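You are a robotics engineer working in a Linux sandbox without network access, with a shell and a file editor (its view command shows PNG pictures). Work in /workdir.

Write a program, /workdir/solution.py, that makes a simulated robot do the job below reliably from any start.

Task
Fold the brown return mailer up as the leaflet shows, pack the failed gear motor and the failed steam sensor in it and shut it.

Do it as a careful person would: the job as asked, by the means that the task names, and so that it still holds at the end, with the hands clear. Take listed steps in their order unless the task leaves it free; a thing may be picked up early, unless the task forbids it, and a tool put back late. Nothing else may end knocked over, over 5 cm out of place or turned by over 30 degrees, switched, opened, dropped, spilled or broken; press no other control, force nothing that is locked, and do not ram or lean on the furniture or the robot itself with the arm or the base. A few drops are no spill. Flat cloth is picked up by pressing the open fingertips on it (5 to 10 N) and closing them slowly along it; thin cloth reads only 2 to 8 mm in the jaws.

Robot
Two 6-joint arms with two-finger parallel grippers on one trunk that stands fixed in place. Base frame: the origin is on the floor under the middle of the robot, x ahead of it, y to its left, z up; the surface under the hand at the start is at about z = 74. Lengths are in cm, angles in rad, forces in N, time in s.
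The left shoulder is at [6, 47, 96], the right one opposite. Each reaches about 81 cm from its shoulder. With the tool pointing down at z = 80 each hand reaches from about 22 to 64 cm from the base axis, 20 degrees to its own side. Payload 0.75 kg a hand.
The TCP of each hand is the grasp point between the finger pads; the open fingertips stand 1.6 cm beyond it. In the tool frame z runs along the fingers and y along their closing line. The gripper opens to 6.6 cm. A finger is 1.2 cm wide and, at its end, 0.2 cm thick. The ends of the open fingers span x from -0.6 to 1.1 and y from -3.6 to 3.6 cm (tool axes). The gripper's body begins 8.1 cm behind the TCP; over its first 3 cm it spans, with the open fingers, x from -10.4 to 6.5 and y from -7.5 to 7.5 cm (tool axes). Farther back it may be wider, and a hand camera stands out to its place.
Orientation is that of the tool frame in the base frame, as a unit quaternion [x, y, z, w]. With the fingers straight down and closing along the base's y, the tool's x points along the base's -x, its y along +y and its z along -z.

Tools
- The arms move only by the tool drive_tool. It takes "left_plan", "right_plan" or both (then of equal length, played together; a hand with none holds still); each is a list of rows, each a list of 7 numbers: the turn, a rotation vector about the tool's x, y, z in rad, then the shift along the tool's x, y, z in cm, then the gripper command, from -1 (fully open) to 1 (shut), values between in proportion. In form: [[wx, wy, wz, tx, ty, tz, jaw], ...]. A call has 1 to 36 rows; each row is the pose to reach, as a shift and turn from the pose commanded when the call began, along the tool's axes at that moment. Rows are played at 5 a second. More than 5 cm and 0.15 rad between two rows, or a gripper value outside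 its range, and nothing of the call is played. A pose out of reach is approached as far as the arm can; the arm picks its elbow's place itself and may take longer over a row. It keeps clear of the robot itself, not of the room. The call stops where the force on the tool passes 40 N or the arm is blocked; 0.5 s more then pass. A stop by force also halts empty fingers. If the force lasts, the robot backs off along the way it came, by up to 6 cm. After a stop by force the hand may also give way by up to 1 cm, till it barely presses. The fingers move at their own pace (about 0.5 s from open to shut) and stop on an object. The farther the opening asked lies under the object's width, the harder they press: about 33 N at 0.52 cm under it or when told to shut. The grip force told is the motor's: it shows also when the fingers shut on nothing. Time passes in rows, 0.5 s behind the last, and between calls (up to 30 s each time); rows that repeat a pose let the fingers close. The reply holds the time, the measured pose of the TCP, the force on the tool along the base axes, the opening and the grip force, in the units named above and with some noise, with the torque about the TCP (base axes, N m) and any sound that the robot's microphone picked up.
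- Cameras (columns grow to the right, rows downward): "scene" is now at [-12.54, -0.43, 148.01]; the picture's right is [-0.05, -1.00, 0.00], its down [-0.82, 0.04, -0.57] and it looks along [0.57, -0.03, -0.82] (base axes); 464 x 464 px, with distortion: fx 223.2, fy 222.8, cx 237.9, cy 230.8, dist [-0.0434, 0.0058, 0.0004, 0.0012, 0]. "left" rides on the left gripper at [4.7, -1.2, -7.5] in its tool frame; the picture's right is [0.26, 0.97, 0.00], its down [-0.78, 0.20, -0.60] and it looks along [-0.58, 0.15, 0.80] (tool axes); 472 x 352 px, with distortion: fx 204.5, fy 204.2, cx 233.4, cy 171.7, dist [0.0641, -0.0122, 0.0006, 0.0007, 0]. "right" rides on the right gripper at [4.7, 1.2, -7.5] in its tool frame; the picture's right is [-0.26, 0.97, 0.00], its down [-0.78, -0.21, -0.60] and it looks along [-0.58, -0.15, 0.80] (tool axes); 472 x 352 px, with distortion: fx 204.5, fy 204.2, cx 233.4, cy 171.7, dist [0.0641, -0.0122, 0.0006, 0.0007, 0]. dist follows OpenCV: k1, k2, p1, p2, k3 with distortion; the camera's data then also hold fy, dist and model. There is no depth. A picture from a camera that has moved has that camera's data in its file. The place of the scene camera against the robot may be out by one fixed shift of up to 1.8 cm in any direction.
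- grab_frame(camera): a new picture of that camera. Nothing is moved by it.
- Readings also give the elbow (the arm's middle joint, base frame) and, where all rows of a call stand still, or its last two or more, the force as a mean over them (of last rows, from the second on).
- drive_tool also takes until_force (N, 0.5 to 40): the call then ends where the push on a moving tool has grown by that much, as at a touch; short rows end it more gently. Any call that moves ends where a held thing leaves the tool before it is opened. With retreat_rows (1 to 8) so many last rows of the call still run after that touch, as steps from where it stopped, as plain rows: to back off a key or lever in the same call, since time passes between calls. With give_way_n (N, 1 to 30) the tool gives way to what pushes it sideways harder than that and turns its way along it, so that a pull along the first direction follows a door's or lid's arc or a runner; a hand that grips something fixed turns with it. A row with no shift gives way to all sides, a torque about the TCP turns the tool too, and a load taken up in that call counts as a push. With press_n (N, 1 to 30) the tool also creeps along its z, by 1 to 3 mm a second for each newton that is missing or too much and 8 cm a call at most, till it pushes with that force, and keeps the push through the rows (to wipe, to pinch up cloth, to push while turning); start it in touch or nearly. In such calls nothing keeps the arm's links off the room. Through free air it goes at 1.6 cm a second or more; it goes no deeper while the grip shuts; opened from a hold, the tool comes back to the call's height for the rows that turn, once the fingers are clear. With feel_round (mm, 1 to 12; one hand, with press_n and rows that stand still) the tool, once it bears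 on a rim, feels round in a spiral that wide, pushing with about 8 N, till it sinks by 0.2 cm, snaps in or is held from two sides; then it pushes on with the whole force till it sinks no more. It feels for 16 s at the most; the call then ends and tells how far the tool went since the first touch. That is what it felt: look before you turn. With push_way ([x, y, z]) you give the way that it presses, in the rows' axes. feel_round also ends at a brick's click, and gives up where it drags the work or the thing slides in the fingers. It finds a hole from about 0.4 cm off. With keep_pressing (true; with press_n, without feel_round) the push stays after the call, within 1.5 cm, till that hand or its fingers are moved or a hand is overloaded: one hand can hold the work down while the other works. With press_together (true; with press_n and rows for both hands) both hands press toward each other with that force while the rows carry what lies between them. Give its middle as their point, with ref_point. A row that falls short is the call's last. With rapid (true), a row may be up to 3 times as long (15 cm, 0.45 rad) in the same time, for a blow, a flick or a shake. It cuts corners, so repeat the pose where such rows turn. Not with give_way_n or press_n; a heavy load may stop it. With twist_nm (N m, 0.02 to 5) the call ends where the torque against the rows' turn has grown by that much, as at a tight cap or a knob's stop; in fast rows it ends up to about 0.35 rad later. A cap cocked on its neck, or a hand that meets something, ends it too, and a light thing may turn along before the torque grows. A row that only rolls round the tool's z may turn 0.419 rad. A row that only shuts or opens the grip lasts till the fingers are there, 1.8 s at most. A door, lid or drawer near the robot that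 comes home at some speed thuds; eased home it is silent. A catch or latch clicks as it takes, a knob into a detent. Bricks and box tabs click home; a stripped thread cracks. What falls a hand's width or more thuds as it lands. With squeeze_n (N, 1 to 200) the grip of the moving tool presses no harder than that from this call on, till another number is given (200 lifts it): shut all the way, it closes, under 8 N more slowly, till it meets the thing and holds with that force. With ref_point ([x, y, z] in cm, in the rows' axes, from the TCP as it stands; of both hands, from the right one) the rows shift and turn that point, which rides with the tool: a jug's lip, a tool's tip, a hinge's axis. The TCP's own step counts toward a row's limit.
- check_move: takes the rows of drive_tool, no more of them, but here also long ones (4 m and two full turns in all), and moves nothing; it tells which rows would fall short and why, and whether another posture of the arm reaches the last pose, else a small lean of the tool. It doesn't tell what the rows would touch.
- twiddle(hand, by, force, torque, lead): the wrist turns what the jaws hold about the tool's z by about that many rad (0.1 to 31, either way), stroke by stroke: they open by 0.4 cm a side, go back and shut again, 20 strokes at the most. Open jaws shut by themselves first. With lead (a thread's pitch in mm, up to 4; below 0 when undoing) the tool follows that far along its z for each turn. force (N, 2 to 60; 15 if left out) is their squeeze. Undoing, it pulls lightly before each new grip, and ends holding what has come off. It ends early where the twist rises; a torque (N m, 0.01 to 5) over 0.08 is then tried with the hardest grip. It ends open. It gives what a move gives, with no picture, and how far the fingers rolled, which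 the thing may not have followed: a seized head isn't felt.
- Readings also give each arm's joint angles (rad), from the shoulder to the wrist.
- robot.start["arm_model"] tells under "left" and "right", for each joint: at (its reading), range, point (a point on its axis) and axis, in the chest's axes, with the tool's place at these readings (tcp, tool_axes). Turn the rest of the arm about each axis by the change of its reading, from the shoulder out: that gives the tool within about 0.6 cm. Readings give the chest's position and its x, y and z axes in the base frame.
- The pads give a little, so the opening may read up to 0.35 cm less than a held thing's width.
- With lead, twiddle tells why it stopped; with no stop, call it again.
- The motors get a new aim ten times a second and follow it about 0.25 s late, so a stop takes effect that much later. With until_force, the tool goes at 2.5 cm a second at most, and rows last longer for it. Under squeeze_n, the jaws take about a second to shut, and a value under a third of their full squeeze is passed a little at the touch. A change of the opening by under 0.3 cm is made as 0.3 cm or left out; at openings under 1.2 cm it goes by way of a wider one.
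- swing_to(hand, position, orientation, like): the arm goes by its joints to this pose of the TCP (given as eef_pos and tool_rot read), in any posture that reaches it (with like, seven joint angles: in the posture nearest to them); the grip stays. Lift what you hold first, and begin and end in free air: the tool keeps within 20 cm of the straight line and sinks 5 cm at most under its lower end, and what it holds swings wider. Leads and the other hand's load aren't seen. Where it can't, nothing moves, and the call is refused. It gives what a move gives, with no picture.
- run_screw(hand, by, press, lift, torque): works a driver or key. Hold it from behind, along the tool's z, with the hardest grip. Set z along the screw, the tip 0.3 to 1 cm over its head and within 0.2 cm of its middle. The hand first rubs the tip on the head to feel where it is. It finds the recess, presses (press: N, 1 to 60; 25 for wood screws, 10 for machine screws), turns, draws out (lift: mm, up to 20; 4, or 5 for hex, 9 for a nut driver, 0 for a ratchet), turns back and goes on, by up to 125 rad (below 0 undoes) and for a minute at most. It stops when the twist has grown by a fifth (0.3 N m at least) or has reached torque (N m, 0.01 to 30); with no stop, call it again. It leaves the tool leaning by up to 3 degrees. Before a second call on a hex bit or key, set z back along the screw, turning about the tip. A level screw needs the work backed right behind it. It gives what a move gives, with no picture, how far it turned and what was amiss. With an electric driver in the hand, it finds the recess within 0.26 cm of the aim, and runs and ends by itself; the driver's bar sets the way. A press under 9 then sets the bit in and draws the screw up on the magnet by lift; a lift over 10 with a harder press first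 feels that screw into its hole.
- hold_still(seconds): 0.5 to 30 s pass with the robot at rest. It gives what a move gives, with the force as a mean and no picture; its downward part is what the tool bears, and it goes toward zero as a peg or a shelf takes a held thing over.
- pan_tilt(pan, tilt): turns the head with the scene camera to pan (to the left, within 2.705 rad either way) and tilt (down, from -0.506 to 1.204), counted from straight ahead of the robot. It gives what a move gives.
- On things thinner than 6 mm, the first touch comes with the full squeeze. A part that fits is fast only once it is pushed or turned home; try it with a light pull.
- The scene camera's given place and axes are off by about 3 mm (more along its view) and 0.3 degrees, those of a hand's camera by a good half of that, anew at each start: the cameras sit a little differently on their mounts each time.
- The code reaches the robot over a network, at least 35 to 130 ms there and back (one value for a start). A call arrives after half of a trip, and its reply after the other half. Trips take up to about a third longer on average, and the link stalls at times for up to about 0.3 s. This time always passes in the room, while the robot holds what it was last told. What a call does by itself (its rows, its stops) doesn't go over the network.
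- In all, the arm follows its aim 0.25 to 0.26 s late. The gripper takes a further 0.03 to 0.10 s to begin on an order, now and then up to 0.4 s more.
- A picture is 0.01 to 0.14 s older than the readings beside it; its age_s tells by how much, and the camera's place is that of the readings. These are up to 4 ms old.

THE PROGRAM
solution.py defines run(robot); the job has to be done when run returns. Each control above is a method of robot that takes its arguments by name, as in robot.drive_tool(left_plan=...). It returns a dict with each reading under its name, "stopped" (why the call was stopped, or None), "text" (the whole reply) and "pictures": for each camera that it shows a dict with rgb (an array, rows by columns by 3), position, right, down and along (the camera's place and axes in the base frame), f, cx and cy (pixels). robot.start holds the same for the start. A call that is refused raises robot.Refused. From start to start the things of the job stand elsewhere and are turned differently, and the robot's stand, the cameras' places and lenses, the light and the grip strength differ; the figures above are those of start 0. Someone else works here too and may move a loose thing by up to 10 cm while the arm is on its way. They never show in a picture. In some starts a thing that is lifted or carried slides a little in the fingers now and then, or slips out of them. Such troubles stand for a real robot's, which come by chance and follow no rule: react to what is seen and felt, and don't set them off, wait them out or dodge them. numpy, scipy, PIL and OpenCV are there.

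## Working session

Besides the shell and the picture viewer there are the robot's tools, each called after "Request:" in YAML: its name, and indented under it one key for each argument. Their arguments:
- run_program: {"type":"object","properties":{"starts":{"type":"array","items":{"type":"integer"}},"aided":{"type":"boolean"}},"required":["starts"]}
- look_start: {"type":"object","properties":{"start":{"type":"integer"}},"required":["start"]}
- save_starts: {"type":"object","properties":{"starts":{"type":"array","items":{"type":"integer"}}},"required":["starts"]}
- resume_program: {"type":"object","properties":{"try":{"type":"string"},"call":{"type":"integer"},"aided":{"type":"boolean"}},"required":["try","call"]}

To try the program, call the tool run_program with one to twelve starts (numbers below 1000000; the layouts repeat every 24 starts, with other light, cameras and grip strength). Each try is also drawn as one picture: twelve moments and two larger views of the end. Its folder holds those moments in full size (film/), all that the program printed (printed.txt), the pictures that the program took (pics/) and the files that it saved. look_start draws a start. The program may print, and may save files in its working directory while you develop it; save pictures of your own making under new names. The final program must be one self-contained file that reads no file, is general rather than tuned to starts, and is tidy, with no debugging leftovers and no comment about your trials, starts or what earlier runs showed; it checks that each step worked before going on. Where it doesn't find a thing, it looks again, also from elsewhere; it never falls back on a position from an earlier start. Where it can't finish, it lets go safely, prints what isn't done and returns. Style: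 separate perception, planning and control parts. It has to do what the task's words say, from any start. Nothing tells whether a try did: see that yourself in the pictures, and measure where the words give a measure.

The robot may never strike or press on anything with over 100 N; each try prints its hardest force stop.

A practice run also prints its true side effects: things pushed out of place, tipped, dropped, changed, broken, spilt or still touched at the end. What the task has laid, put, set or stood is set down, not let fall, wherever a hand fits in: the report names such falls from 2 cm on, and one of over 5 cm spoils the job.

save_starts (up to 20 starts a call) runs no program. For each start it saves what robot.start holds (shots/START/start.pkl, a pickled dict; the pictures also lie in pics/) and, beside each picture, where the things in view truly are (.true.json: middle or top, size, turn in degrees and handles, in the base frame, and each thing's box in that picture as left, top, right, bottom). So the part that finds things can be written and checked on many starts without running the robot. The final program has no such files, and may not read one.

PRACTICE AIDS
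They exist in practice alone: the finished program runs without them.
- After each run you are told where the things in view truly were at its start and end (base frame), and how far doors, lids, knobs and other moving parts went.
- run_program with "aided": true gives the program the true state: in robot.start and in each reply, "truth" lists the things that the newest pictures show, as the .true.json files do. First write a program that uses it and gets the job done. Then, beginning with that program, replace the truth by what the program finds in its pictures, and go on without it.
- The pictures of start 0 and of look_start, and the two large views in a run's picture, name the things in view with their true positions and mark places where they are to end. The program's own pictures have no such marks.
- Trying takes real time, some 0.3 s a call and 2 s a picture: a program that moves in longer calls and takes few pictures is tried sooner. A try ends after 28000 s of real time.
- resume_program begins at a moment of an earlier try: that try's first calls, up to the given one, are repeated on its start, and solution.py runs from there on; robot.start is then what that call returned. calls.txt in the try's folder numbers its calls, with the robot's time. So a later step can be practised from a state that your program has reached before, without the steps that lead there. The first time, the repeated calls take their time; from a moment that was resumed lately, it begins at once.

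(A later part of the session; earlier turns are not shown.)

```bash
cd /workdir; cat src/f_job.py
```

```text
from e_ctl import *  #dev


# ---------------------------------------------------------------------------------------------------------------------
# The job
# ---------------------------------------------------------------------------------------------------------------------

def trials(**ranges):
    """Sets of crease angles to try, each with one crease varied."""
    return [{name: angle} for name, angles in ranges.items() for angle in angles]


class Bench:
    """What all steps share: the hands, the eyes, and the one hand that may be holding the mailer."""

    def __init__(self, robot):
        self.hands = Hands(robot)
        self.eyes = Eyes(self.hands)
        self.pinch = None
        self.rest = None

    @property
    def mailer(self):
        return self.eyes.mailer

    def free_hands(self):
        return [hand for hand in SIDE if not (self.pinch and self.pinch.hand == hand)]

    def look(self, cameras=None, **options):
        return self.eyes.look(self.free_hands() if cameras is None else cameras, **options)

    def park(self, *hands):
        self.hands.move({hand: lookout(hand, self.mailer) for hand in hands or self.free_hands()}, step=4)

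    def require_card(self, hand, layers=1):
        width = self.hands[hand].width
        require(abs(width + 0.08 - layers * CARD) < 0.16, f"the {hand} jaws hold {width} cm instead of the card")

    def close_on(self, pinch, goal):
        self.hands.move({pinch.hand: [goal.opened(0)] * 2})
        self.require_card(pinch.hand)

    def take(self, pinch):
        """Gets hold of the mailer by a panel that stands up."""
        if self.pinch and (self.pinch.hand, self.pinch.panel) == (pinch.hand, pinch.panel):
            return
        self.release()
        goal = pinch.goal(self.look(), 3.5)
        self.hands.reach({pinch.hand: [goal.backed(12), goal.backed(7.5)]}, within=0.4)
        self.hands.reach({pinch.hand: goal}, step=2, within=0.2)
        self.close_on(pinch, goal)
        self.pinch, self.rest = pinch, goal.opened(0)

    def carry(self, place, angles, bearing=12):
        """Takes the held mailer to a place, sets the held panel's angle, and bears down on it."""
        hand, here = self.pinch.hand, self.mailer
        there = here.placed(*place).folded(angles)
        if np.linalg.norm(there.origin - here.origin) < 1 and abs(there.heading - here.heading) < 3:
            there = here.levelled().folded(angles)
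        else:
            self.hands.move({hand: self.rest.shifted(0.6 * UP)})
            self.hands.move({hand: self.pinch.goal(there).shifted(0.6 * UP), OTHER[hand]: lookout(OTHER[hand], there)},
                            step=1.5)
        self.rest, self.eyes.mailer = self.pinch.goal(there), there
        self.hands.reach({hand: self.rest})
        self.bear(bearing)

    def bear(self, newtons):
        self.hands.move({self.pinch.hand: self.rest.pushing(newtons * DOWN)})
        self.require_card(self.pinch.hand, 2 if self.pinch is WING_PINCH else 1)

    def release(self):
        """Lets go of the mailer where it stands on the table."""
        if not self.pinch:
            return
        pinch, self.pinch = self.pinch, None
        if pinch is WING_PINCH:
            self.hands.move({pinch.hand: self.rest})
            self.hands.move({pinch.hand: WING_SWEEP.leave(Stance(pinch.hand, self.mailer, "lid"))}, step=1.5)
            self.park(pinch.hand)
        else:
            self.hands.reach({pinch.hand: self.rest}, corrections=0)
            self.withdraw(pinch.hand, 3.0)

    def withdraw(self, hand, opening):
        """Opens the jaws, draws the hand back along its fingers, and takes it to its lookout."""
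        arm = self.hands[hand]
        arm.rebase()
        loose = arm.pose().opened(opening)
        self.hands.move({hand: [loose, loose]}, squeeze_n=200)
        back = loose.backed(8).shifted(UP)
        stance = Stance(hand, self.mailer.levelled())
        x, _, z = stance.local(back.tip)
        self.hands.move({hand: [back, back.shifted(stance.way(max(0, 17 - x), 0, max(0, 13 - z)))]})
        if arm.q[4] < 0:
            self.hands.swing(hand, lookout(hand, self.mailer))
        self.park(hand)


class Job(Bench):
    """The steps of the leaflet."""

    def survey(self):
        """Finds the blank and calibrates the arms and the cameras on it."""
        hands, eyes = self.hands, self.eyes
        aside = {hand: hands[hand].pose() for hand in SIDE}
        hands.move({hand: replace(pose, p=vec(38, -30 * SIDE[hand], max(pose.p[2], TABLE + 22)))
                    for hand, pose in aside.items()}, step=4)
        eyes.find_blank()
        blank, views = self.mailer, [eyes.scene]
        centred = blank.placed(*np.clip(blank.origin[:2], (35, -8), (42, 8)), 0)
        for tip, pose in SURVEY:
            hands.move({hand: Stance(hand, centred)(tip, pose, FULL_OPENING) for hand in SIDE}, step=4)
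            views += [eyes.view(hand) for hand in SIDE]
        self.park()
        eyes.find_blank()
        require(np.linalg.norm(self.mailer.origin - blank.origin) < 0.3
                and abs(self.mailer.heading - blank.heading) < 1, "the mailer was moved during the survey")
        eyes.calibrate(views + [eyes.scene])

    def lift_front_edge(self, hand):
        """Clamps the front wall between a fingertip at its edge and one on the floor panel, and rocks it up."""
        hands, arm = self.hands, self.hands[hand]

        def pose(tilt, z=0.35, opening=FULL_OPENING):
            return stance((2.8, -4.4, z), (0, 88, 0, -tilt), opening, AFT)

        def press(*path, **options):
            hands.press(hand, DOWN, 16, path=path, keep_pressing=True, **options)

        stance = Stance(hand, self.mailer.levelled())
        hands.move({hand: [pose(-2, 12), pose(-2, 4)]})
        stance = Stance(hand, self.look(SIDE).levelled())
        hands.reach({hand: [pose(-2, 4), pose(-2, 1.15)]}, within=0.12, corrections=2)
        hands.move({hand: pose(-2, 0.4)}, step=0.3)
        press(*[pose(0)] * 7)
        for _ in range(3):
            uneven = 0.23 - stance.tip(arm, AFT)[2] + stance.tip(arm, FORE)[2]
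            if abs(uneven) < 0.03:
                break
            press(pose(0), *[pose(-np.degrees(uneven / FULL_OPENING))] * 2)
        press(pose(0), pose(0).opened(0), squeeze_n=10)
        width = arm.width
        press(*[pose(tilt, opening=width).opened(0) for tilt in np.linspace(0, 14, 5)])
        if arm.width > width - 0.4:
            press(*[pose(tilt, opening=width).opened(0) for tilt in np.linspace(14, 30, 4)])
        arm.rebase()
        loose = arm.pose().opened(FULL_OPENING)
        rise = abs(loose.R[2, 1]) * (FULL_OPENING - arm.width) / 2
        hands.move({hand: [loose.shifted((0.5 + rise) * UP), loose.shifted((3 + rise) * UP).backed(1)]}, step=1,
                   squeeze_n=200)
        self.park(hand)

    def scoop_front_wall(self, pinch):
        """With the floor panel held down, one finger slides under the front wall and up along it to a pinch."""
        hands, hand, other = self.hands, pinch.hand, OTHER[pinch.hand]
        stance, beside = Stance(hand, self.mailer.levelled()), Stance(other, self.mailer.levelled())

        def scoop(y, z):
            return stance((pinch.x, y, z), (0, pinch.slope, 0, 4), FULL_OPENING, FORE)

        def thumb(x, z):
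            return beside((x, 2.4, z), (-10, 55))

        hands.move({hand: [scoop(-11.4, 12), scoop(-11.4, 4)], other: thumb(8, 9)})
        hands.reach({other: thumb(3, 1.65)}, within=0.3)
        hands.move({other: thumb(3, 0.9)}, step=0.3)
        hands.press(other, DOWN, 20, rows=6, keep_pressing=True)
        hands.reach({hand: scoop(-11.2, 1.0)})
        hands.move({hand: scoop(-11.1, 0.45)}, step=0.4)
        hands.press(hand, stance.way(*AFT), 3.5, rows=7)
        for _ in range(6):
            height = stance.tip(hands[hand], FORE)[2]
            if height > 3.9:
                break
            hands.press(hand, stance.way(*AFT), 3.5, shift=min(2.2, 4.9 - height) * UP)
        upright = self.mailer.levelled().folded({"front": 85})
        narrowing = stance((pinch.x, -6.2, 4.2), (0, pinch.slope), 2.5, FORE).pushing(stance.way(*AFT))
        hands.move({hand: [narrowing, pinch.goal(upright, 1.0), pinch.goal(upright)]}, step=0.5)
        hands[other].rebase()
        hands.move({other: [hands[other].pose().shifted(UP), thumb(9, 9), lookout(other, upright)]})
        self.require_card(hand)
        self.eyes.expect({"front": 85})
        self.pinch = pinch.as_taken(upright, hands[hand])
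        self.rest = self.pinch.goal(upright)

    def overfold(self, shape, start, newtons):
        """Takes the held wall far over and keeps it there, so that it springs back to upright."""
        hand = self.pinch.hand
        self.hands.move({hand: [self.pinch.goal(shape(a)).pushing(newtons * DOWN) for a in arc(start, OVERFOLD)]})
        self.require_card(hand)
        self.hands.wait(15)
        self.hands.move({hand: [self.pinch.goal(shape(a)).pushing(newtons * (a - 85) / 60 * DOWN)
                                for a in arc(OVERFOLD, 85)]})
        self.rest, self.eyes.mailer = self.pinch.goal(shape(85)), shape(85)
        self.require_card(hand)

    def fold_front_wall(self):
        unknown = trials(front=range(0, 100, 6))
        if self.look(unknown=unknown).angles["front"] < 8:
            self.lift_front_edge(RIGHT)
            require(self.look(unknown=unknown).angles["front"] >= 8, "the front wall's edge did not come up")
        self.eyes.expect({"front": self.mailer.angles["front"]})
        if self.mailer.angles["front"] < 55:
            self.scoop_front_wall(FIRST_PINCH)
        else:
            self.take(replace(FIRST_PINCH, y=-9.3))
        self.carry(FRONT_WALL_PLACE, {"front": 82}, bearing=4)
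        self.pinch = replace(self.pinch, x=self.pinch.as_taken(self.look(), self.hands[RIGHT]).x)
        level = self.mailer.levelled()
        self.overfold(lambda angle: level.folded({"front": angle}), 82, 8)
        self.eyes.expect({"front": 85})

    def fold_back_wall(self):
        """The right hand props the blank up, so that the left one gets at the back wall's ear and leads it round."""
        hands, ear = self.hands, Pinch(LEFT, "left back ear", 8.5, 8.5, 28)

        def shape(base, lift, angle, front=85):
            return propped(base, lift).folded({"front": front, "back": angle, ear.panel: ear_bend(angle)})

        self.take(replace(FIRST_PINCH, y=-9.3))
        prop, start = self.pinch, self.eyes.usual["back"]
        lift, base = np.interp(start, (5, 40), (4.8, 0)), self.mailer.placed(*BACK_WALL_PLACE)
        hands.move({RIGHT: self.rest.shifted(UP)})
        self.rest = prop.goal(shape(base, 0, start))
        hands.move({RIGHT: prop.goal(shape(base, 1.5, start, 82)), LEFT: lookout(LEFT, base)}, step=1.5)
        hands.reach({RIGHT: prop.goal(shape(base, lift, start, 74))}, within=0.2)
        self.require_card(RIGHT)
        self.eyes.mailer = propped(base, lift)
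        seen = self.look(aloft=True, unknown=trials(front=[74]))
        outward = Stance(LEFT, seen.levelled()).way(1, 0, 0)
        goal = ear.goal(seen.folded({ear.panel: ear_bend(start)}), 5.0)
        hands.swing(LEFT, goal.shifted(8 * outward + 7 * UP), flipped=True)
        hands.reach({LEFT: goal.shifted(4 * outward + 2 * UP).opened(FULL_OPENING).backed(3)}, within=0.4)
        seen = self.look(aloft=True, unknown=trials(front=[74]))
        goal = ear.goal(seen.folded({ear.panel: ear_bend(start)}), 5.0)
        hands.reach({LEFT: [goal.shifted(6.5 * outward + 1.5 * UP), goal.shifted(6.5 * outward + 0.3 * UP), goal]},
                    step=1.5, within=0.2)
        self.close_on(ear, goal)

        base, prop, raised = seen.levelled(), prop.as_taken(seen, hands[RIGHT]), max(start, 45)
        shapes = [shape(base, lift * left, np.interp(share, (0, 1), (start, raised)), 80)
                  for left, share in ((0.62, 1 / 3), (0.25, 2 / 3), (0, 1))]
        hands.move({LEFT: map(ear.goal, shapes), RIGHT: map(prop.goal, shapes)}, step=0.7)
        self.require_card(LEFT)
        raised = max(raised, 60)
        self.rest, self.eyes.mailer = prop.goal(shapes[-1]), shape(base, 0, raised)
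        hands.move({LEFT: ear.goal(self.mailer).pushing(2 * DOWN)})
        self.release()
        self.pinch, self.rest = ear, ear.goal(self.mailer)
        self.overfold(lambda angle: shape(base, 0, angle), raised, 4)
        self.eyes.expect({"back": 85})
        self.release()
        self.check_walls()

    def check_walls(self):
        seen = self.look(unknown=trials(back=range(0, 100, 8)))
        self.eyes.expect({wall: seen.angles[wall] for wall in ("front", "back")})
        require(seen.angles["back"] > 76, "the back wall does not stay up")

    def sweep(self, hand, sweep):
        stance = Stance(hand, self.look(), sweep.panel)
        self.hands.reach({hand: sweep.approach(stance)}, within=0.25)
        self.hands.move({hand: sweep.stroke(stance) + sweep.squeeze(stance)}, step=0.7)
        self.require_card(hand, 2)
        return stance

    def fold_ear(self, hand, wall):
        self.take((front_pinch if wall == "front" else lid_pinch)(OTHER[hand]))
        self.carry(SIDE_PLACE[hand], {wall: 84})
        stance = self.sweep(hand, EAR_SWEEPS[wall])
        self.hands.move({hand: EAR_SWEEPS[wall].leave(stance)}, step=1.2)
        self.eyes.expect({f"{hand} {wall} ear": 88})
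        self.park(hand)

    def raise_side_wall(self, hand):
        """The mailer is lifted so that the shut fingers get under its side; they then push the side upright."""
        hands, holder, stance = self.hands, self.pinch.hand, Stance(hand, self.mailer.levelled())
        hands.move({hand: scraper(stance, 23, 12, 46)})
        hands.move({hand: scraper(stance, 23, 6, 46), holder: self.rest.shifted(3.5 * UP)})
        hands.reach({hand: scraper(stance, 22, 1.4, 46), holder: self.rest.shifted(3.5 * UP)}, within=0.25)
        self.require_card(holder)
        hands.move({hand: scraper(stance, 19, 1.3, 46)}, step=0.5)
        hands.move({hand: scraper(stance, 18.3, 2.6, 42), holder: self.rest}, step=0.5)
        self.bear(10)
        hands.move({hand: [scraper(stance, *point) for point in ((17.2, 4.5), (14.8, 7.2), (11.8, 8.8), (8.5, 9.2))]},
                   step=1)
        outer = hand + " outer"
        require(self.look([], unknown=[{outer: angle} for angle in (0, 40, 85)]).angles[outer] > 65,
                f"the {hand} side wall did not come up")

    def work(self, hand, path, **options):
        """A move of jaws that are not meant to keep hold of anything; it goes on if something slides out of them."""
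        for _ in range(3):
            try:
                return self.hands.move({hand: path}, **options)
            except Stopped as stop:
                require("left the tool" in str(stop), str(stop))
                self.bear(10)
        raise Trouble("the side wall keeps sliding out of the fingers")

    def seat_tab(self, hand, stance):
        """Squeezes the doubled wall and draws it down until its tab clicks into the floor."""
        shut, clicks = span(stance, (7.55, 3), (8.45, 3), 19).opened(0), self.hands.clicks
        along = shut.R[:, 2]
        for squeeze in (24, 200, 200):
            self.work(hand, [shut] * 3, squeeze_n=squeeze)
            for depth in (0.5, 1.0, 1.4):
                if self.hands.clicks == clicks and self.hands[hand].width < 1.2:
                    self.work(hand, shut.shifted(depth * along).pushing(20 * along), step=0.15)
            if self.hands.clicks > clicks:
                return
            self.work(hand, [self.hands[hand].goal.opened(1.8).pushing(0 * UP)] * 2 + [shut.opened(1.8)])

    def roll_side_wall(self, hand):
        creases = [f"{hand} {name}" for name in ("outer", "top", "inner")]
        states = [dict(zip(creases, angles)) for angles in ((0, 0, 0), (20, 0, 0), (40, 5, 5), (50, 30, 10),
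                                                            (55, 55, 50), (90, 80, 99))]
        self.take(lid_pinch(OTHER[hand]))
        self.carry(SIDE_PLACE[hand], {"back": 85})
        seen = self.look(unknown=states)
        self.eyes.expect({name: seen.angles[name] for name in creases})
        if seen.angles[creases[1]] + seen.angles[creases[2]] < 60:
            self.raise_side_wall(hand)
        else:
            stance = Stance(hand, seen.levelled())
            self.hands.move({hand: [span(stance, (17, 12), (21, 7)), span(stance, (11.5, 9.5), (15.5, 4.4))]})
        stance = Stance(hand, self.mailer.levelled())
        for goal in rolling_path(stance):
            self.work(hand, goal, step=0.5)
        self.seat_tab(hand, stance)
        self.withdraw(hand, 2.2)
        seen = self.look(unknown=states)
        self.eyes.expect({name: seen.angles[name] for name in creases})
        require(seen.angles[creases[0]] > 80, f"the {hand} side wall is not locked")
        self.eyes.expect({**states[-1], f"{hand} front ear": 90, f"{hand} back ear": 90})

    def set_for_packing(self):
        self.eyes.expect({"front": 89, "back": 89})
        self.take(lid_pinch(RIGHT))
        self.carry(LID_PLACE, {"back": 89}, bearing=0)
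        self.release()

    def locate(self, part):
        found = find_part(self.eyes.view("scene"), part, vec(43, -26 * SIDE[part.hand]), 32)
        require(found, f"the {part.name} is not to be seen")
        return found

    def pick(self, part):
        """Takes a part from the table; returns the pose from which the hand set out."""
        hands, hand = self.hands, part.hand
        middle, heading = self.locate(part)

        def pose(z, opening=FULL_OPENING):
            square = self.mailer.heading
            frame = self.mailer.placed(*middle[:2], square + wrapped(heading - square, 180) * part.blue)
            return packing_pose(hand, frame, 0, 0, z, opening)

        hands.swing(hand, pose(14))
        for height in (9, 4.5, 4.5, 4.5):
            hands.reach({hand: pose(height)}, within=0.2)
            found, before = find_part(self.eyes.view(hand), part, middle, 12), middle
            middle, heading = found or self.locate(part)
            if found and height < 5 and np.linalg.norm(middle - before) < 0.6:
                break
        hands.reach({hand: [pose(3), pose(0.55)]}, step=1.5)
        hands.move({hand: [pose(0.55, 0)] * 2})
        self.require_part(part)
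        return pose(3, 0)

    def require_part(self, part):
        require(abs(self.hands[part.hand].width + 0.13 - part.width) < 0.5, f"the {part.name} is not in the jaws")

    def pack(self, part):
        hands, hand = self.hands, part.hand
        self.release()
        lifted = self.pick(part)

        def pose(x, z, opening=0.0):
            return packing_pose(hand, self.mailer.levelled(), x, 0.1, z, opening)

        hands.move({hand: [lifted, pose(20, 3.5), pose(16, 8.5)]}, step=2)
        self.look([OTHER[hand]])
        hands.reach({hand: pose(part.place, 8.5)}, step=2, within=0.2)
        self.require_part(part)
        hands.reach({hand: pose(part.place, 2.0)}, step=1.5)
        hands.move({hand: pose(part.place, 0.8)}, step=0.4)
        self.require_part(part)
        loose = part.width + 0.6
        hands.move({hand: [pose(part.place, 0.85, loose)] * 2})
        hands.move({hand: [pose(part.place, 10, loose), pose(22, 14, FULL_OPENING)]})
        hands.swing(hand, lookout(hand, self.mailer))

    def hold_by_wing(self):
        """Folds the right wing and keeps it squeezed against the lid."""
        if self.pinch is WING_PINCH:
            return
        if self.eyes.usual["left wing"] == 0:
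            self.take(lid_pinch(LEFT))
            self.carry(LID_PLACE, {"back": 89}, bearing=8)
        stance = self.sweep(RIGHT, WING_SWEEP)
        self.eyes.expect({"right wing": 172})
        rest = WING_SWEEP.squeeze(stance)[-1]
        self.hands.move({RIGHT: rest.pushing(8 * DOWN)})
        self.release()
        self.pinch, self.rest = WING_PINCH, rest

    def fold_wings(self):
        self.hold_by_wing()
        stance = self.sweep(LEFT, WING_SWEEP)
        self.hands.wait(2)
        self.hands.move({LEFT: WING_SWEEP.leave(stance)}, step=1.5)
        self.eyes.expect({"left wing": 92})
        self.park(LEFT)

    def shut_lid(self):
        """Folds the tuck flap, and keeps it folded while the lid comes down until the flap is behind the front wall."""
        hands, hand = self.hands, LEFT
        self.hold_by_wing()
        box = self.look().levelled()
        stance = Stance(hand, box)
        behind = flap_push(hand, box, 0, 2.0)
        hands.reach({hand: [behind.shifted(stance.way(10, 1, 6)), behind.shifted(stance.way(0, 1, 4)), behind]},
                    within=0.3)
        angles = np.linspace(10, 120, 12)
        hands.move({hand: [flap_push(hand, box, angle, np.interp(angle, (0, 40), (0.7, 0.2)))
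                           .pushing((1.5 + angle / 25) * stance.way(0, -cosd(angle), -sind(angle))) for angle in angles],
                    RIGHT: [self.rest.pushing(stance.way(0, np.interp(angle, (0, 20, 60, 100, 120), (0, 3, 4, 0, -2)), -8))
                            for angle in angles]}, step=0.7)
        hands.move({hand: [straddle(hand, box, 3, 122)] * 2, RIGHT: self.rest.pushing(4 * DOWN)}, step=0.5)
        self.eyes.expect({"flap": 118})
        self.release()
        self.eyes.expect({"right wing": 105})
        box = self.look([RIGHT], unknown=trials(lid=[4])).levelled()
        stance = Stance(hand, box)
        for lid, flap in ((15, 122), (30, 122), (45, 122), (57, 120), (65, 116), (72, 110)):
            self.work(hand, straddle(hand, box, lid, flap).pushing(4 * DOWN), step=0.5)
        _, y, z = stance.tip(hands[hand], AFT)
        hands[hand].rebase()
        hands.move({hand: stance((0, y, z), (0, 60, 0, 20), FULL_OPENING, AFT)}, step=0.5)
        hands.move({hand: stance((0, y, 5.7), (0, 60, 0, 5), FULL_OPENING, AFT)}, step=0.2)
        hands.move({hand: stance((0, y, 10), (0, 60, 0, 5), FULL_OPENING, AFT)}, step=0.7)
        self.park()
        self.eyes.expect({"lid": 90, "flap": 90, "right wing": 100})
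        seen = self.look(unknown=trials(lid=range(30, 95, 6)))
        require(seen.angles["lid"] > 86, "the lid does not stay shut")

    def recover(self):
        """Brings both hands back to their lookouts after a failed attempt."""
        for hand in self.free_hands():
            self.withdraw(hand, min(max(self.hands[hand].width + 1, 3), FULL_OPENING))
        self.release()

    def steps(self):
        return [("find the mailer", self.survey),
                ("fold the front wall up", self.fold_front_wall),
                ("fold the back wall up", self.fold_back_wall),
                *[(f"fold the {hand} {wall} ear in", partial(self.fold_ear, hand, wall))
                  for hand in (LEFT, RIGHT) for wall in ("front", "back")],
                *[(f"roll the {hand} side wall in", partial(self.roll_side_wall, hand)) for hand in (RIGHT, LEFT)],
                ("set the box straight", self.set_for_packing),
                *[(f"pack the {part.name}", partial(self.pack, part)) for part in PARTS],
                ("fold the wings", self.fold_wings),
                ("shut the lid", self.shut_lid)]

    def attempt(self, name, step):
        for _ in range(ATTEMPTS):
            try:
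                step()
                return True
            except Trouble as trouble:
                print(f"Could not {name}: {trouble}.")
            try:
                self.recover()
            except Trouble as trouble:
                print(f"Could not draw back: {trouble}.")
        return False


def run(robot):
    job = Job(robot)
    steps = job.steps()
    while steps and job.attempt(*steps[0]):
        steps.pop(0)
    print("Not done: " + "; ".join(name for name, _ in steps) + "." if steps else "The mailer is packed and shut.")
```

```bash
cd /workdir; ls; ls dev tmp | head -100; cat dev/hx.py; cat dev/dry.py; cat dev/clr.py; cat dev/viz.py; cat dev/lg
```

```text
dev
pics
runs
shots
solution.py
src
start0
tmp
dev:
__pycache__
clr.py
ctl.py
dry.py
fit0.py
fit1.py
fit2.py
hx.py
ik.py
lg
lg2
lib.py
model.py
mont.py
ops.py
pre
rect.py
sn.py
srch.py
t1.py
viz.py

tmp:
a.png
all.pkl
all0.png
all1.png
col.py
fits.pkl
g.py
geo.py
hist.pkl
kp.py
mosaic.npy
s0.png
s1.py
s2.py
snaps
t.py
t2.py
t3.py
t4.py
views.pkl
"""dev harness"""
import sys,os,pickle,glob,copy,builtins,traceback
from ctl import *
import lib
from lib import SH,hand_pts,HAND_BODY0
np.set_printoptions(precision=2,suppress=True,linewidth=200)
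_log=open('log.txt','a',buffering=1) if 'runs' in os.getcwd() else None
def print(*a,**k): builtins.print(*a,**k,file=_log)
DRY=False;WATCH=os.environ.get('W');DN=-UP;L,R_=LEFT,RIGHT;LO=(0,0,-1)
CAL={23:([-0.49,-0.26,0.02,1.84,0.11,-1.76],[1.12,0.14,-0.24,-1.98,-0.79,-1.09]),1:([-0.7,-0.71,0.7,3.23,-1.63,-0.77],[2.19,0.47,-0.5,-6.13,-0.12,-0.72]),2:([0.1,-0.3,0.16,1.01,-0.7,2.62],[-0.01,-0.01,0.36,1.49,-1.8,-1.11])}
def key(r): return (round(r['time'],2),tuple(r['left_eef_pos']),tuple(r['right_eef_pos']))
def find_snap(start,k):
    best=None
    for f in sorted(glob.glob(f'/workdir/tmp/snaps/{start}_*.pkl'),key=os.path.getmtime):
        t=float(f.split('_')[-1][:-4])
        if abs(t-k[0])>1.5: continue
        for kk,v in pickle.load(open(f,'rb')).items():
            d=abs(kk[0]-k[0])*0.3+np.linalg.norm(np.r_[kk[1],kk[2]]-np.r_[k[1],k[2]])
            if best is None or d<=best[0]: best=(d,v,kk)
    print('snap',k,best[2],best[1][1])
    return best[1]
class Dev(Hands):
    def __init__(s,robot,start=23):
        s.robot=robot;s.last=robot.start;s.snaps={};s.th={};s.n=0;s.depth=0;s.shots=[];s.mem={}
        f=f'/workdir/tmp/snaps/{start}_{robot.start["time"]:.2f}.pkl';s.start=start
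        if robot.start['time']>0:
            s.arms,s.n,s.th,s.mem=find_snap(start,key(robot.start))
            for a in s.arms.values(): a.read(robot.start)
        else:
            super().__init__(robot)
            if start in CAL:
                for h,o in zip((LEFT,RIGHT),CAL[start]): s[h].offset=np.radians(o);s[h].rebase()
        s.note(robot.start)
    def snap(s):
        if DRY or s.depth: return
        f=f'/workdir/tmp/snaps/{s.start}_{s.last["time"]:.2f}.pkl';d=pickle.load(open(f,'rb')) if os.path.exists(f) else {}
        d[key(s.last)]=(s.arms,getattr(s,'nlast',s.n),s.th,s.mem);pickle.dump(d,open(f,'wb'))
    def note(s,r):
        s.fresh={}
        for t in r.get('truth') or []: s.fresh[t['name']]=s.th[t['name']]=t
    def call(s,tool,**k):
        r=super().call(tool,**k);s.n+=1;s.note(r)
        if 'left_eef_pos' in r and tool!='grab_frame':s.last=r;s.nlast=s.n
        ex=[l for l in r['text'].split('\n') if l and not l.startswith(('time','left_','right_','chest','head pan','left joints','right joints','taken','stops so far'))]
        if ex:print('  !!',s.n,ex)
        return r
    def _wrap(name):
        def f(s,*a,**k):
            s.snap()
            if DRY and WATCH and not s.depth and name in('move','reach'):s.watch(a[0])
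            s.depth+=1
            try:r=getattr(Hands,name)(s,*a,**k)
            finally:s.depth-=1
            s.snap();return r
        return f
    move,reach,press,wait,swing=map(_wrap,('move','reach','press','wait','swing'))
    def angles(s):
        o={}
        for k in SH:
            n='brown return mailer '+k
            if n in s.th: o[k.replace('wall ','').replace(' wall','').replace('lid wing','wing').replace('tuck ','')]=s.th[n]['now']
        return {**o,**s.mem.get('assume',{})}
    def watch(s,paths,lim=0.3):
        import clr
        A=s.angles()
        for h,p in paths.items():
            S=s.st(h);cur=s[h].goal;worst={}
            for i,g in enumerate([p] if isinstance(p,Goal) else p):
                n=int(np.linalg.norm(g.p-cur.p)/1.5)+1
                for k in range(1,n+1):
                    x=between(cur,g,k/n)
                    for d,nm in clr.gap(x,S,A,('floor',))[:5]+[(clr.hh(x,s[OTHER[h]].goal)-2.5,'HAND'),(clr.plat(x)-1.5,'PLAT'),(clr.low(x)-0.5,'TABLE')]:
                        if d<worst.get(nm,(lim,))[0]:worst[nm]=(d,i+k/n)
                cur=g
            if worst:builtins.print(f'   watch {s.n+1} {h}:',' '.join(f'{nm}:{d:.1f}@{u:.1f}' for nm,(d,u) in worst.items()))
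    def pic(s,*cs):
        for c in cs or ('scene',):
            r=s.call('grab_frame',camera=c);s.snap()
    def box(s):
        m=s.th['brown return mailer'];return vec(*m['centre'][:2],74),turn(UP,m['yaw'])
    def st(s,h,side=None): return Stance(h,*s.box(),side)
    def ang(s,k):
        n='brown return mailer '+{v:a for a,v in SH.items()}[k]
        return s.th[n]['now'] if n in s.th else np.nan
    def show(s,tag='',hands=(),keys=None,finger=None):
        m=s.th['brown return mailer'];o=f"[{s.n}] {tag} {m['centre']} {m['yaw']} t{m['tilt']} "
        o+=' '.join(f"{v}={s.th['brown return mailer '+k]['now']:.0f}"+('' if 'brown return mailer '+k in s.fresh else '?') for k,v in SH.items() if 'brown return mailer '+k in s.th and (v in keys.split() if keys else abs(s.th['brown return mailer '+k]['now'])>1))
        for h in ([hands] if isinstance(hands,str) else hands):
            S=s.st(h);o+=f" | {h[0]} tip{S.tip(s[h],finger)} F{(S.mirror*(S.axes.T@s[h].force)).round(0)} w{s[h].width} g{s.last[h+'_grip_force']:.0f}"
        print(o)
"""dry.py START [TIME]: kinematic dry run of solution.py (from a snapshot if TIME is given)"""
import sys;sys.path.insert(0,'/workdir/dev')
import os;os.chdir('/workdir/tmp')
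from hx import *
import hx,ctl,json,runpy
from scipy.spatial.transform import Rotation as Rot
class Fake:
    class Refused(Exception):pass
    def __init__(s,n,t=None):
        s.start=pickle.load(open(f'/workdir/shots/{n}/start.pkl','rb'));th={}
        for f in glob.glob(f'/workdir/shots/{n}/pics/*.true.json'):
            for x in json.load(open(f))['things']: th[x['name']]=x
        s.K={h:Kinematics(s.start['arm_model'][h],vec(0,0,96)) for h in SIDE}
        if t:
            d=pickle.load(open(f'/workdir/tmp/snaps/{n}_{t:.2f}.pkl','rb'));k=min(list(d)[::-1],key=lambda x:abs(d[x][1]-int(sys.argv[3])) if len(sys.argv)>3 else 0);arms,_,th,_=d[k];s.start['time']=k[0]
            for h,a in arms.items():
                s.start[h+'_eef_pos']=list(a.read_p);s.start[h+'_tool_rot']=list(Rot.from_matrix(a.read_R).as_quat());s.start[h+'_joint angles']=list(np.insert(a.q,2,0));s.start[h+'_gripper_width']=a.width
        for k in SH: th.setdefault('brown return mailer '+k,{'name':'brown return mailer '+k,'now':0.})
        s.start['truth']=list(th.values());s.r=dict(s.start);s.r['text']='';s.n=0;s.now={};s.k={}
        s.c={h:(np.array(s.r[h+'_eef_pos']),Rot.from_quat(s.r[h+'_tool_rot']).as_matrix()) for h in s.K}
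    def check(s,h,p,R,jaw,q,sing=True):
        a=s.dev[h];D,t=a.kin.displacement(q,a.offset);P=(p+hand_pts(jaw)@R.T)@D.T+t;s.now[h]=P;m=[]
        if ((P[:,0]<17.8)&(P[:,2]<84)).any():m.append('platform')
        if P[HAND_BODY0:,2].min()<74.3:m.append('table')
        if OTHER[h] in s.now:
            d=np.linalg.norm(P[:,None]-s.now[OTHER[h]][None],axis=2).min()
            if d<1.5:m.append(f'hands{d:.0f}')
        if sing and abs(q[4])<0.15:m.append('wrist singular')
        k=(s.dev.n,tuple(m))
        if m and k!=s.k.get(h):builtins.print('   CHECK call',s.dev.n+1,h,m,p,q)
        s.k[h]=k
    def drive_tool(s,**k):
        H=[h for h in s.K if h+'_plan' in k];N=len(k[H[0]+'_plan']);c0=dict(s.c);pr={h:np.zeros(7) for h in H}
        for i in range(N):
            for h in H:
                p0,R0=c0[h];q=np.array(s.r[h+'_joint angles'])[Kinematics.JOINTS];r=np.array(k[h+'_plan'][i]);p=p0+R0@r[3:6];R=R0@from_rotvec(r[:3]);q,e=s.K[h].solve(p,R,q)
                if np.linalg.norm(r[3:6]-pr[h][3:6])>5 or np.linalg.norm(rotvec(from_rotvec(pr[h][:3]).T@from_rotvec(r[:3])))>0.15:builtins.print('ROW TOO LONG',h,s.dev.n+1,i,r-pr[h])
                pr[h]=r;r=r.copy()
                if 'press_n' in k and r[6]>0.99 and s.r[h+'_gripper_width']>5:r[6]=-0.85
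                s.check(h,p,R,r[6],q);s.c[h]=(p,R);s.r[h+'_joint angles']=list(np.insert(q,2,0));s.r[h+'_gripper_width']=round((1-r[6])*3.3,2)
        for h in H:
            p,R=s.c[h];q=np.array(s.r[h+'_joint angles'])[Kinematics.JOINTS]
            if 'press_n' in k: s.dev[h].lag*=0
            else:
                D,t=s.K[h].displacement(q,-s.dev[h].lag);p=D@p+t;R=D@R;s.r[h+'_joint angles']=list(np.insert(q-s.dev[h].lag,2,0))
            s.r[h+'_eef_pos']=list(p);s.r[h+'_tool_rot']=list(Rot.from_matrix(R).as_quat())
        s.r['time']+=0.5+0.2*N
        return dict(s.r)
    def swing_to(s,hand,position,orientation,like):
        h=hand;q0=np.array(s.r[h+'_joint angles'])[Kinematics.JOINTS];q1=np.array(like)[Kinematics.JOINTS];P=[]
        for u in np.linspace(0,1,20):
            q=q0+(q1-q0)*u;p,R,_=s.K[h].chain(q);P.append(p);s.check(h,p,R,1-s.r[h+'_gripper_width']/3.3,np.where(np.arange(6)==4,1,q) if 0 else q,False)
        builtins.print('   swing',h,np.degrees(q0).round(),np.degrees(q1).round(),'box',np.min(P,0).round(),np.max(P,0).round())
        s.r[h+'_joint angles']=list(like);s.r[h+'_eef_pos']=position;s.r[h+'_tool_rot']=orientation;s.c[h]=(np.array(position),Rot.from_quat(orientation).as_matrix());s.r['time']+=3
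        return dict(s.r)
    def __getattr__(s,n): return lambda **k: dict(s.r,pictures=s.start['pictures'])
hx.DRY=True
f=Fake(int(sys.argv[1]),float(sys.argv[2]) if len(sys.argv)>2 else None)
_i=Dev.__init__
def init(s,*a,**k): _i(s,*a,**k);f.dev=s
Dev.__init__=init
runpy.run_path('/workdir/solution.py')['run'](f);print('time',f.r['time'])
from hx import *
from model import *
import cv2
def _pp():
    o={}
    for n,(_,_,_,ol) in PANELS.items():
        ol=np.array(ol,'f');g=np.array([(x,y) for x in np.arange(ol[:,0].min(),ol[:,0].max(),0.5) for y in np.arange(ol[:,1].min(),ol[:,1].max(),0.5) if cv2.pointPolygonTest(ol,(float(x),float(y)),False)>=0])
        e=np.vstack([np.linspace(a,b,int(np.linalg.norm(b-a)/0.3)+2) for a,b in zip(ol,np.roll(ol,1,0))]);g=np.vstack([g,e]);o[n]=np.c_[g,np.full(len(g),MID)]
    return o
PP=_pp()
BOX=[((-2.3,2.5),(-7.7,7.7),(-10.2,-7.5)),((4,6.5),(-2,2),(-9.3,-7)),((-10.8,-6),(-2.2,2.2),(-14,-9.8)),((-6,2),(-2,2),(-14,-10)),((-2.8,2.8),(-2.8,2.8),(-23,-14))]
def sdf(P,w):
    """P in tool frame -> distances to fingers, body"""
    body=np.min([np.linalg.norm(np.maximum(np.abs(P-np.mean(B,1))-np.diff(B,axis=1)[:,0]/2,0),axis=1)+np.minimum((np.abs(P-np.mean(B,1))-np.diff(B,axis=1)[:,0]/2).max(1),0) for B in map(np.array,BOX)],0)
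    d=1.6-P[:,2];y=np.abs(P[:,1])-w/2;dd=np.clip(d,0,6.3)
    f=np.max([-d,d-9.2,(np.abs(P[:,0]-0.2)-0.78-0.35*dd)*0.94,0.07*dd-y,(y-0.2-0.42*dd)*0.92],0)
    return f,body
def gap(g,S,angles,skip=()):
    fr=panel_frames(angles);out=[]
    for n,P in PP.items():
        if n in skip: continue
        R,t=fr[n];Q=((P@R.T+t)@S.axes.T+S.origin-g.p)@g.R;f,b=sdf(Q,g.opening);out+=[(f.min()-0.15,n+'/f'),(b.min()-0.15,n+'/B')]
    return sorted(out)
def gaps(g,S,angles,lim=1.0,skip=('floor',)): return ' '.join(f'{n}:{d:.1f}' for d,n in gap(g,S,angles,skip) if d<lim)
def pts(g): return g.p+hand_pts(jaw_command(g.opening))@g.R.T
def hh(a,b):
    f,bd=sdf((pts(a)-b.p)@b.R,b.opening);f2,bd2=sdf((pts(b)-a.p)@a.R,a.opening);return round(min(f.min(),bd.min(),f2.min(),bd2.min()),1)
def low(g): P=pts(g);return round(P[HAND_BODY0:,2].min()-74,1)
def plat(g): P=pts(g);return round(np.linalg.norm(np.maximum(P[:,[0,2]]-[17,83],0),axis=1).min(),1)
import sys;sys.path.insert(0,'/workdir/src');sys.path.insert(0,'/workdir/dev')
from f_job import *
from mont import mont
import pickle,json,glob,time
np.set_printoptions(precision=2,suppress=True,linewidth=200)
def draw(view,rgb,mailer,tag='',crop=True,mode=0):
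    z=3 if view.camera=='scene' else 1
    im=(255*(rgb[...,::-1]/255.)**0.8).astype(np.uint8)
    if mode: im=np.uint8(np.dstack([127+127*view.card]*3))
    im=cv2.resize(im,None,fx=z,fy=z,interpolation=cv2.INTER_CUBIC)
    cl=cv2.resize(np.uint8(view.clear),None,fx=z,fy=z,interpolation=0)
    cv2.drawContours(im,cv2.findContours(1-cl,cv2.RETR_LIST,cv2.CHAIN_APPROX_NONE)[0],-1,(255,128,0),1)
    faces,tang=OUTLINE.place(mailer.frames());i,P,u,n=view.rim(faces,tang)
    if len(i):
        off,ok=view.edge_offsets(u,n,3)
        for a,o,k in zip(u,off,ok):
            cv2.circle(im,tuple(np.round((a*z+(z-1)/2)*8).astype(int).tolist()),8,(0,255,0) if k and abs(o)<1.2 else (0,255,255) if k else (0,0,255),-1,shift=3)
    if view.camera=='scene' and crop:
        c=view.project(mailer.origin+(3,0,6))*z;im=cv2.getRectSubPix(im,(472,352),(float(c[0]),float(c[1])))
    elif view.camera!='scene': im=im[::-1,::-1].copy()
    cv2.putText(im,tag,(4,16),0,0.5,(0,255,255),2);return im
class Rb:
    class Refused(Exception):pass
    def __init__(s,st):s.start=st
    def grab_frame(s,camera):return dict(s.start,text='')
#!/bin/bash
d=$(ls -d /workdir/runs/* | tail -1); echo $d; cat $d/log.txt
```

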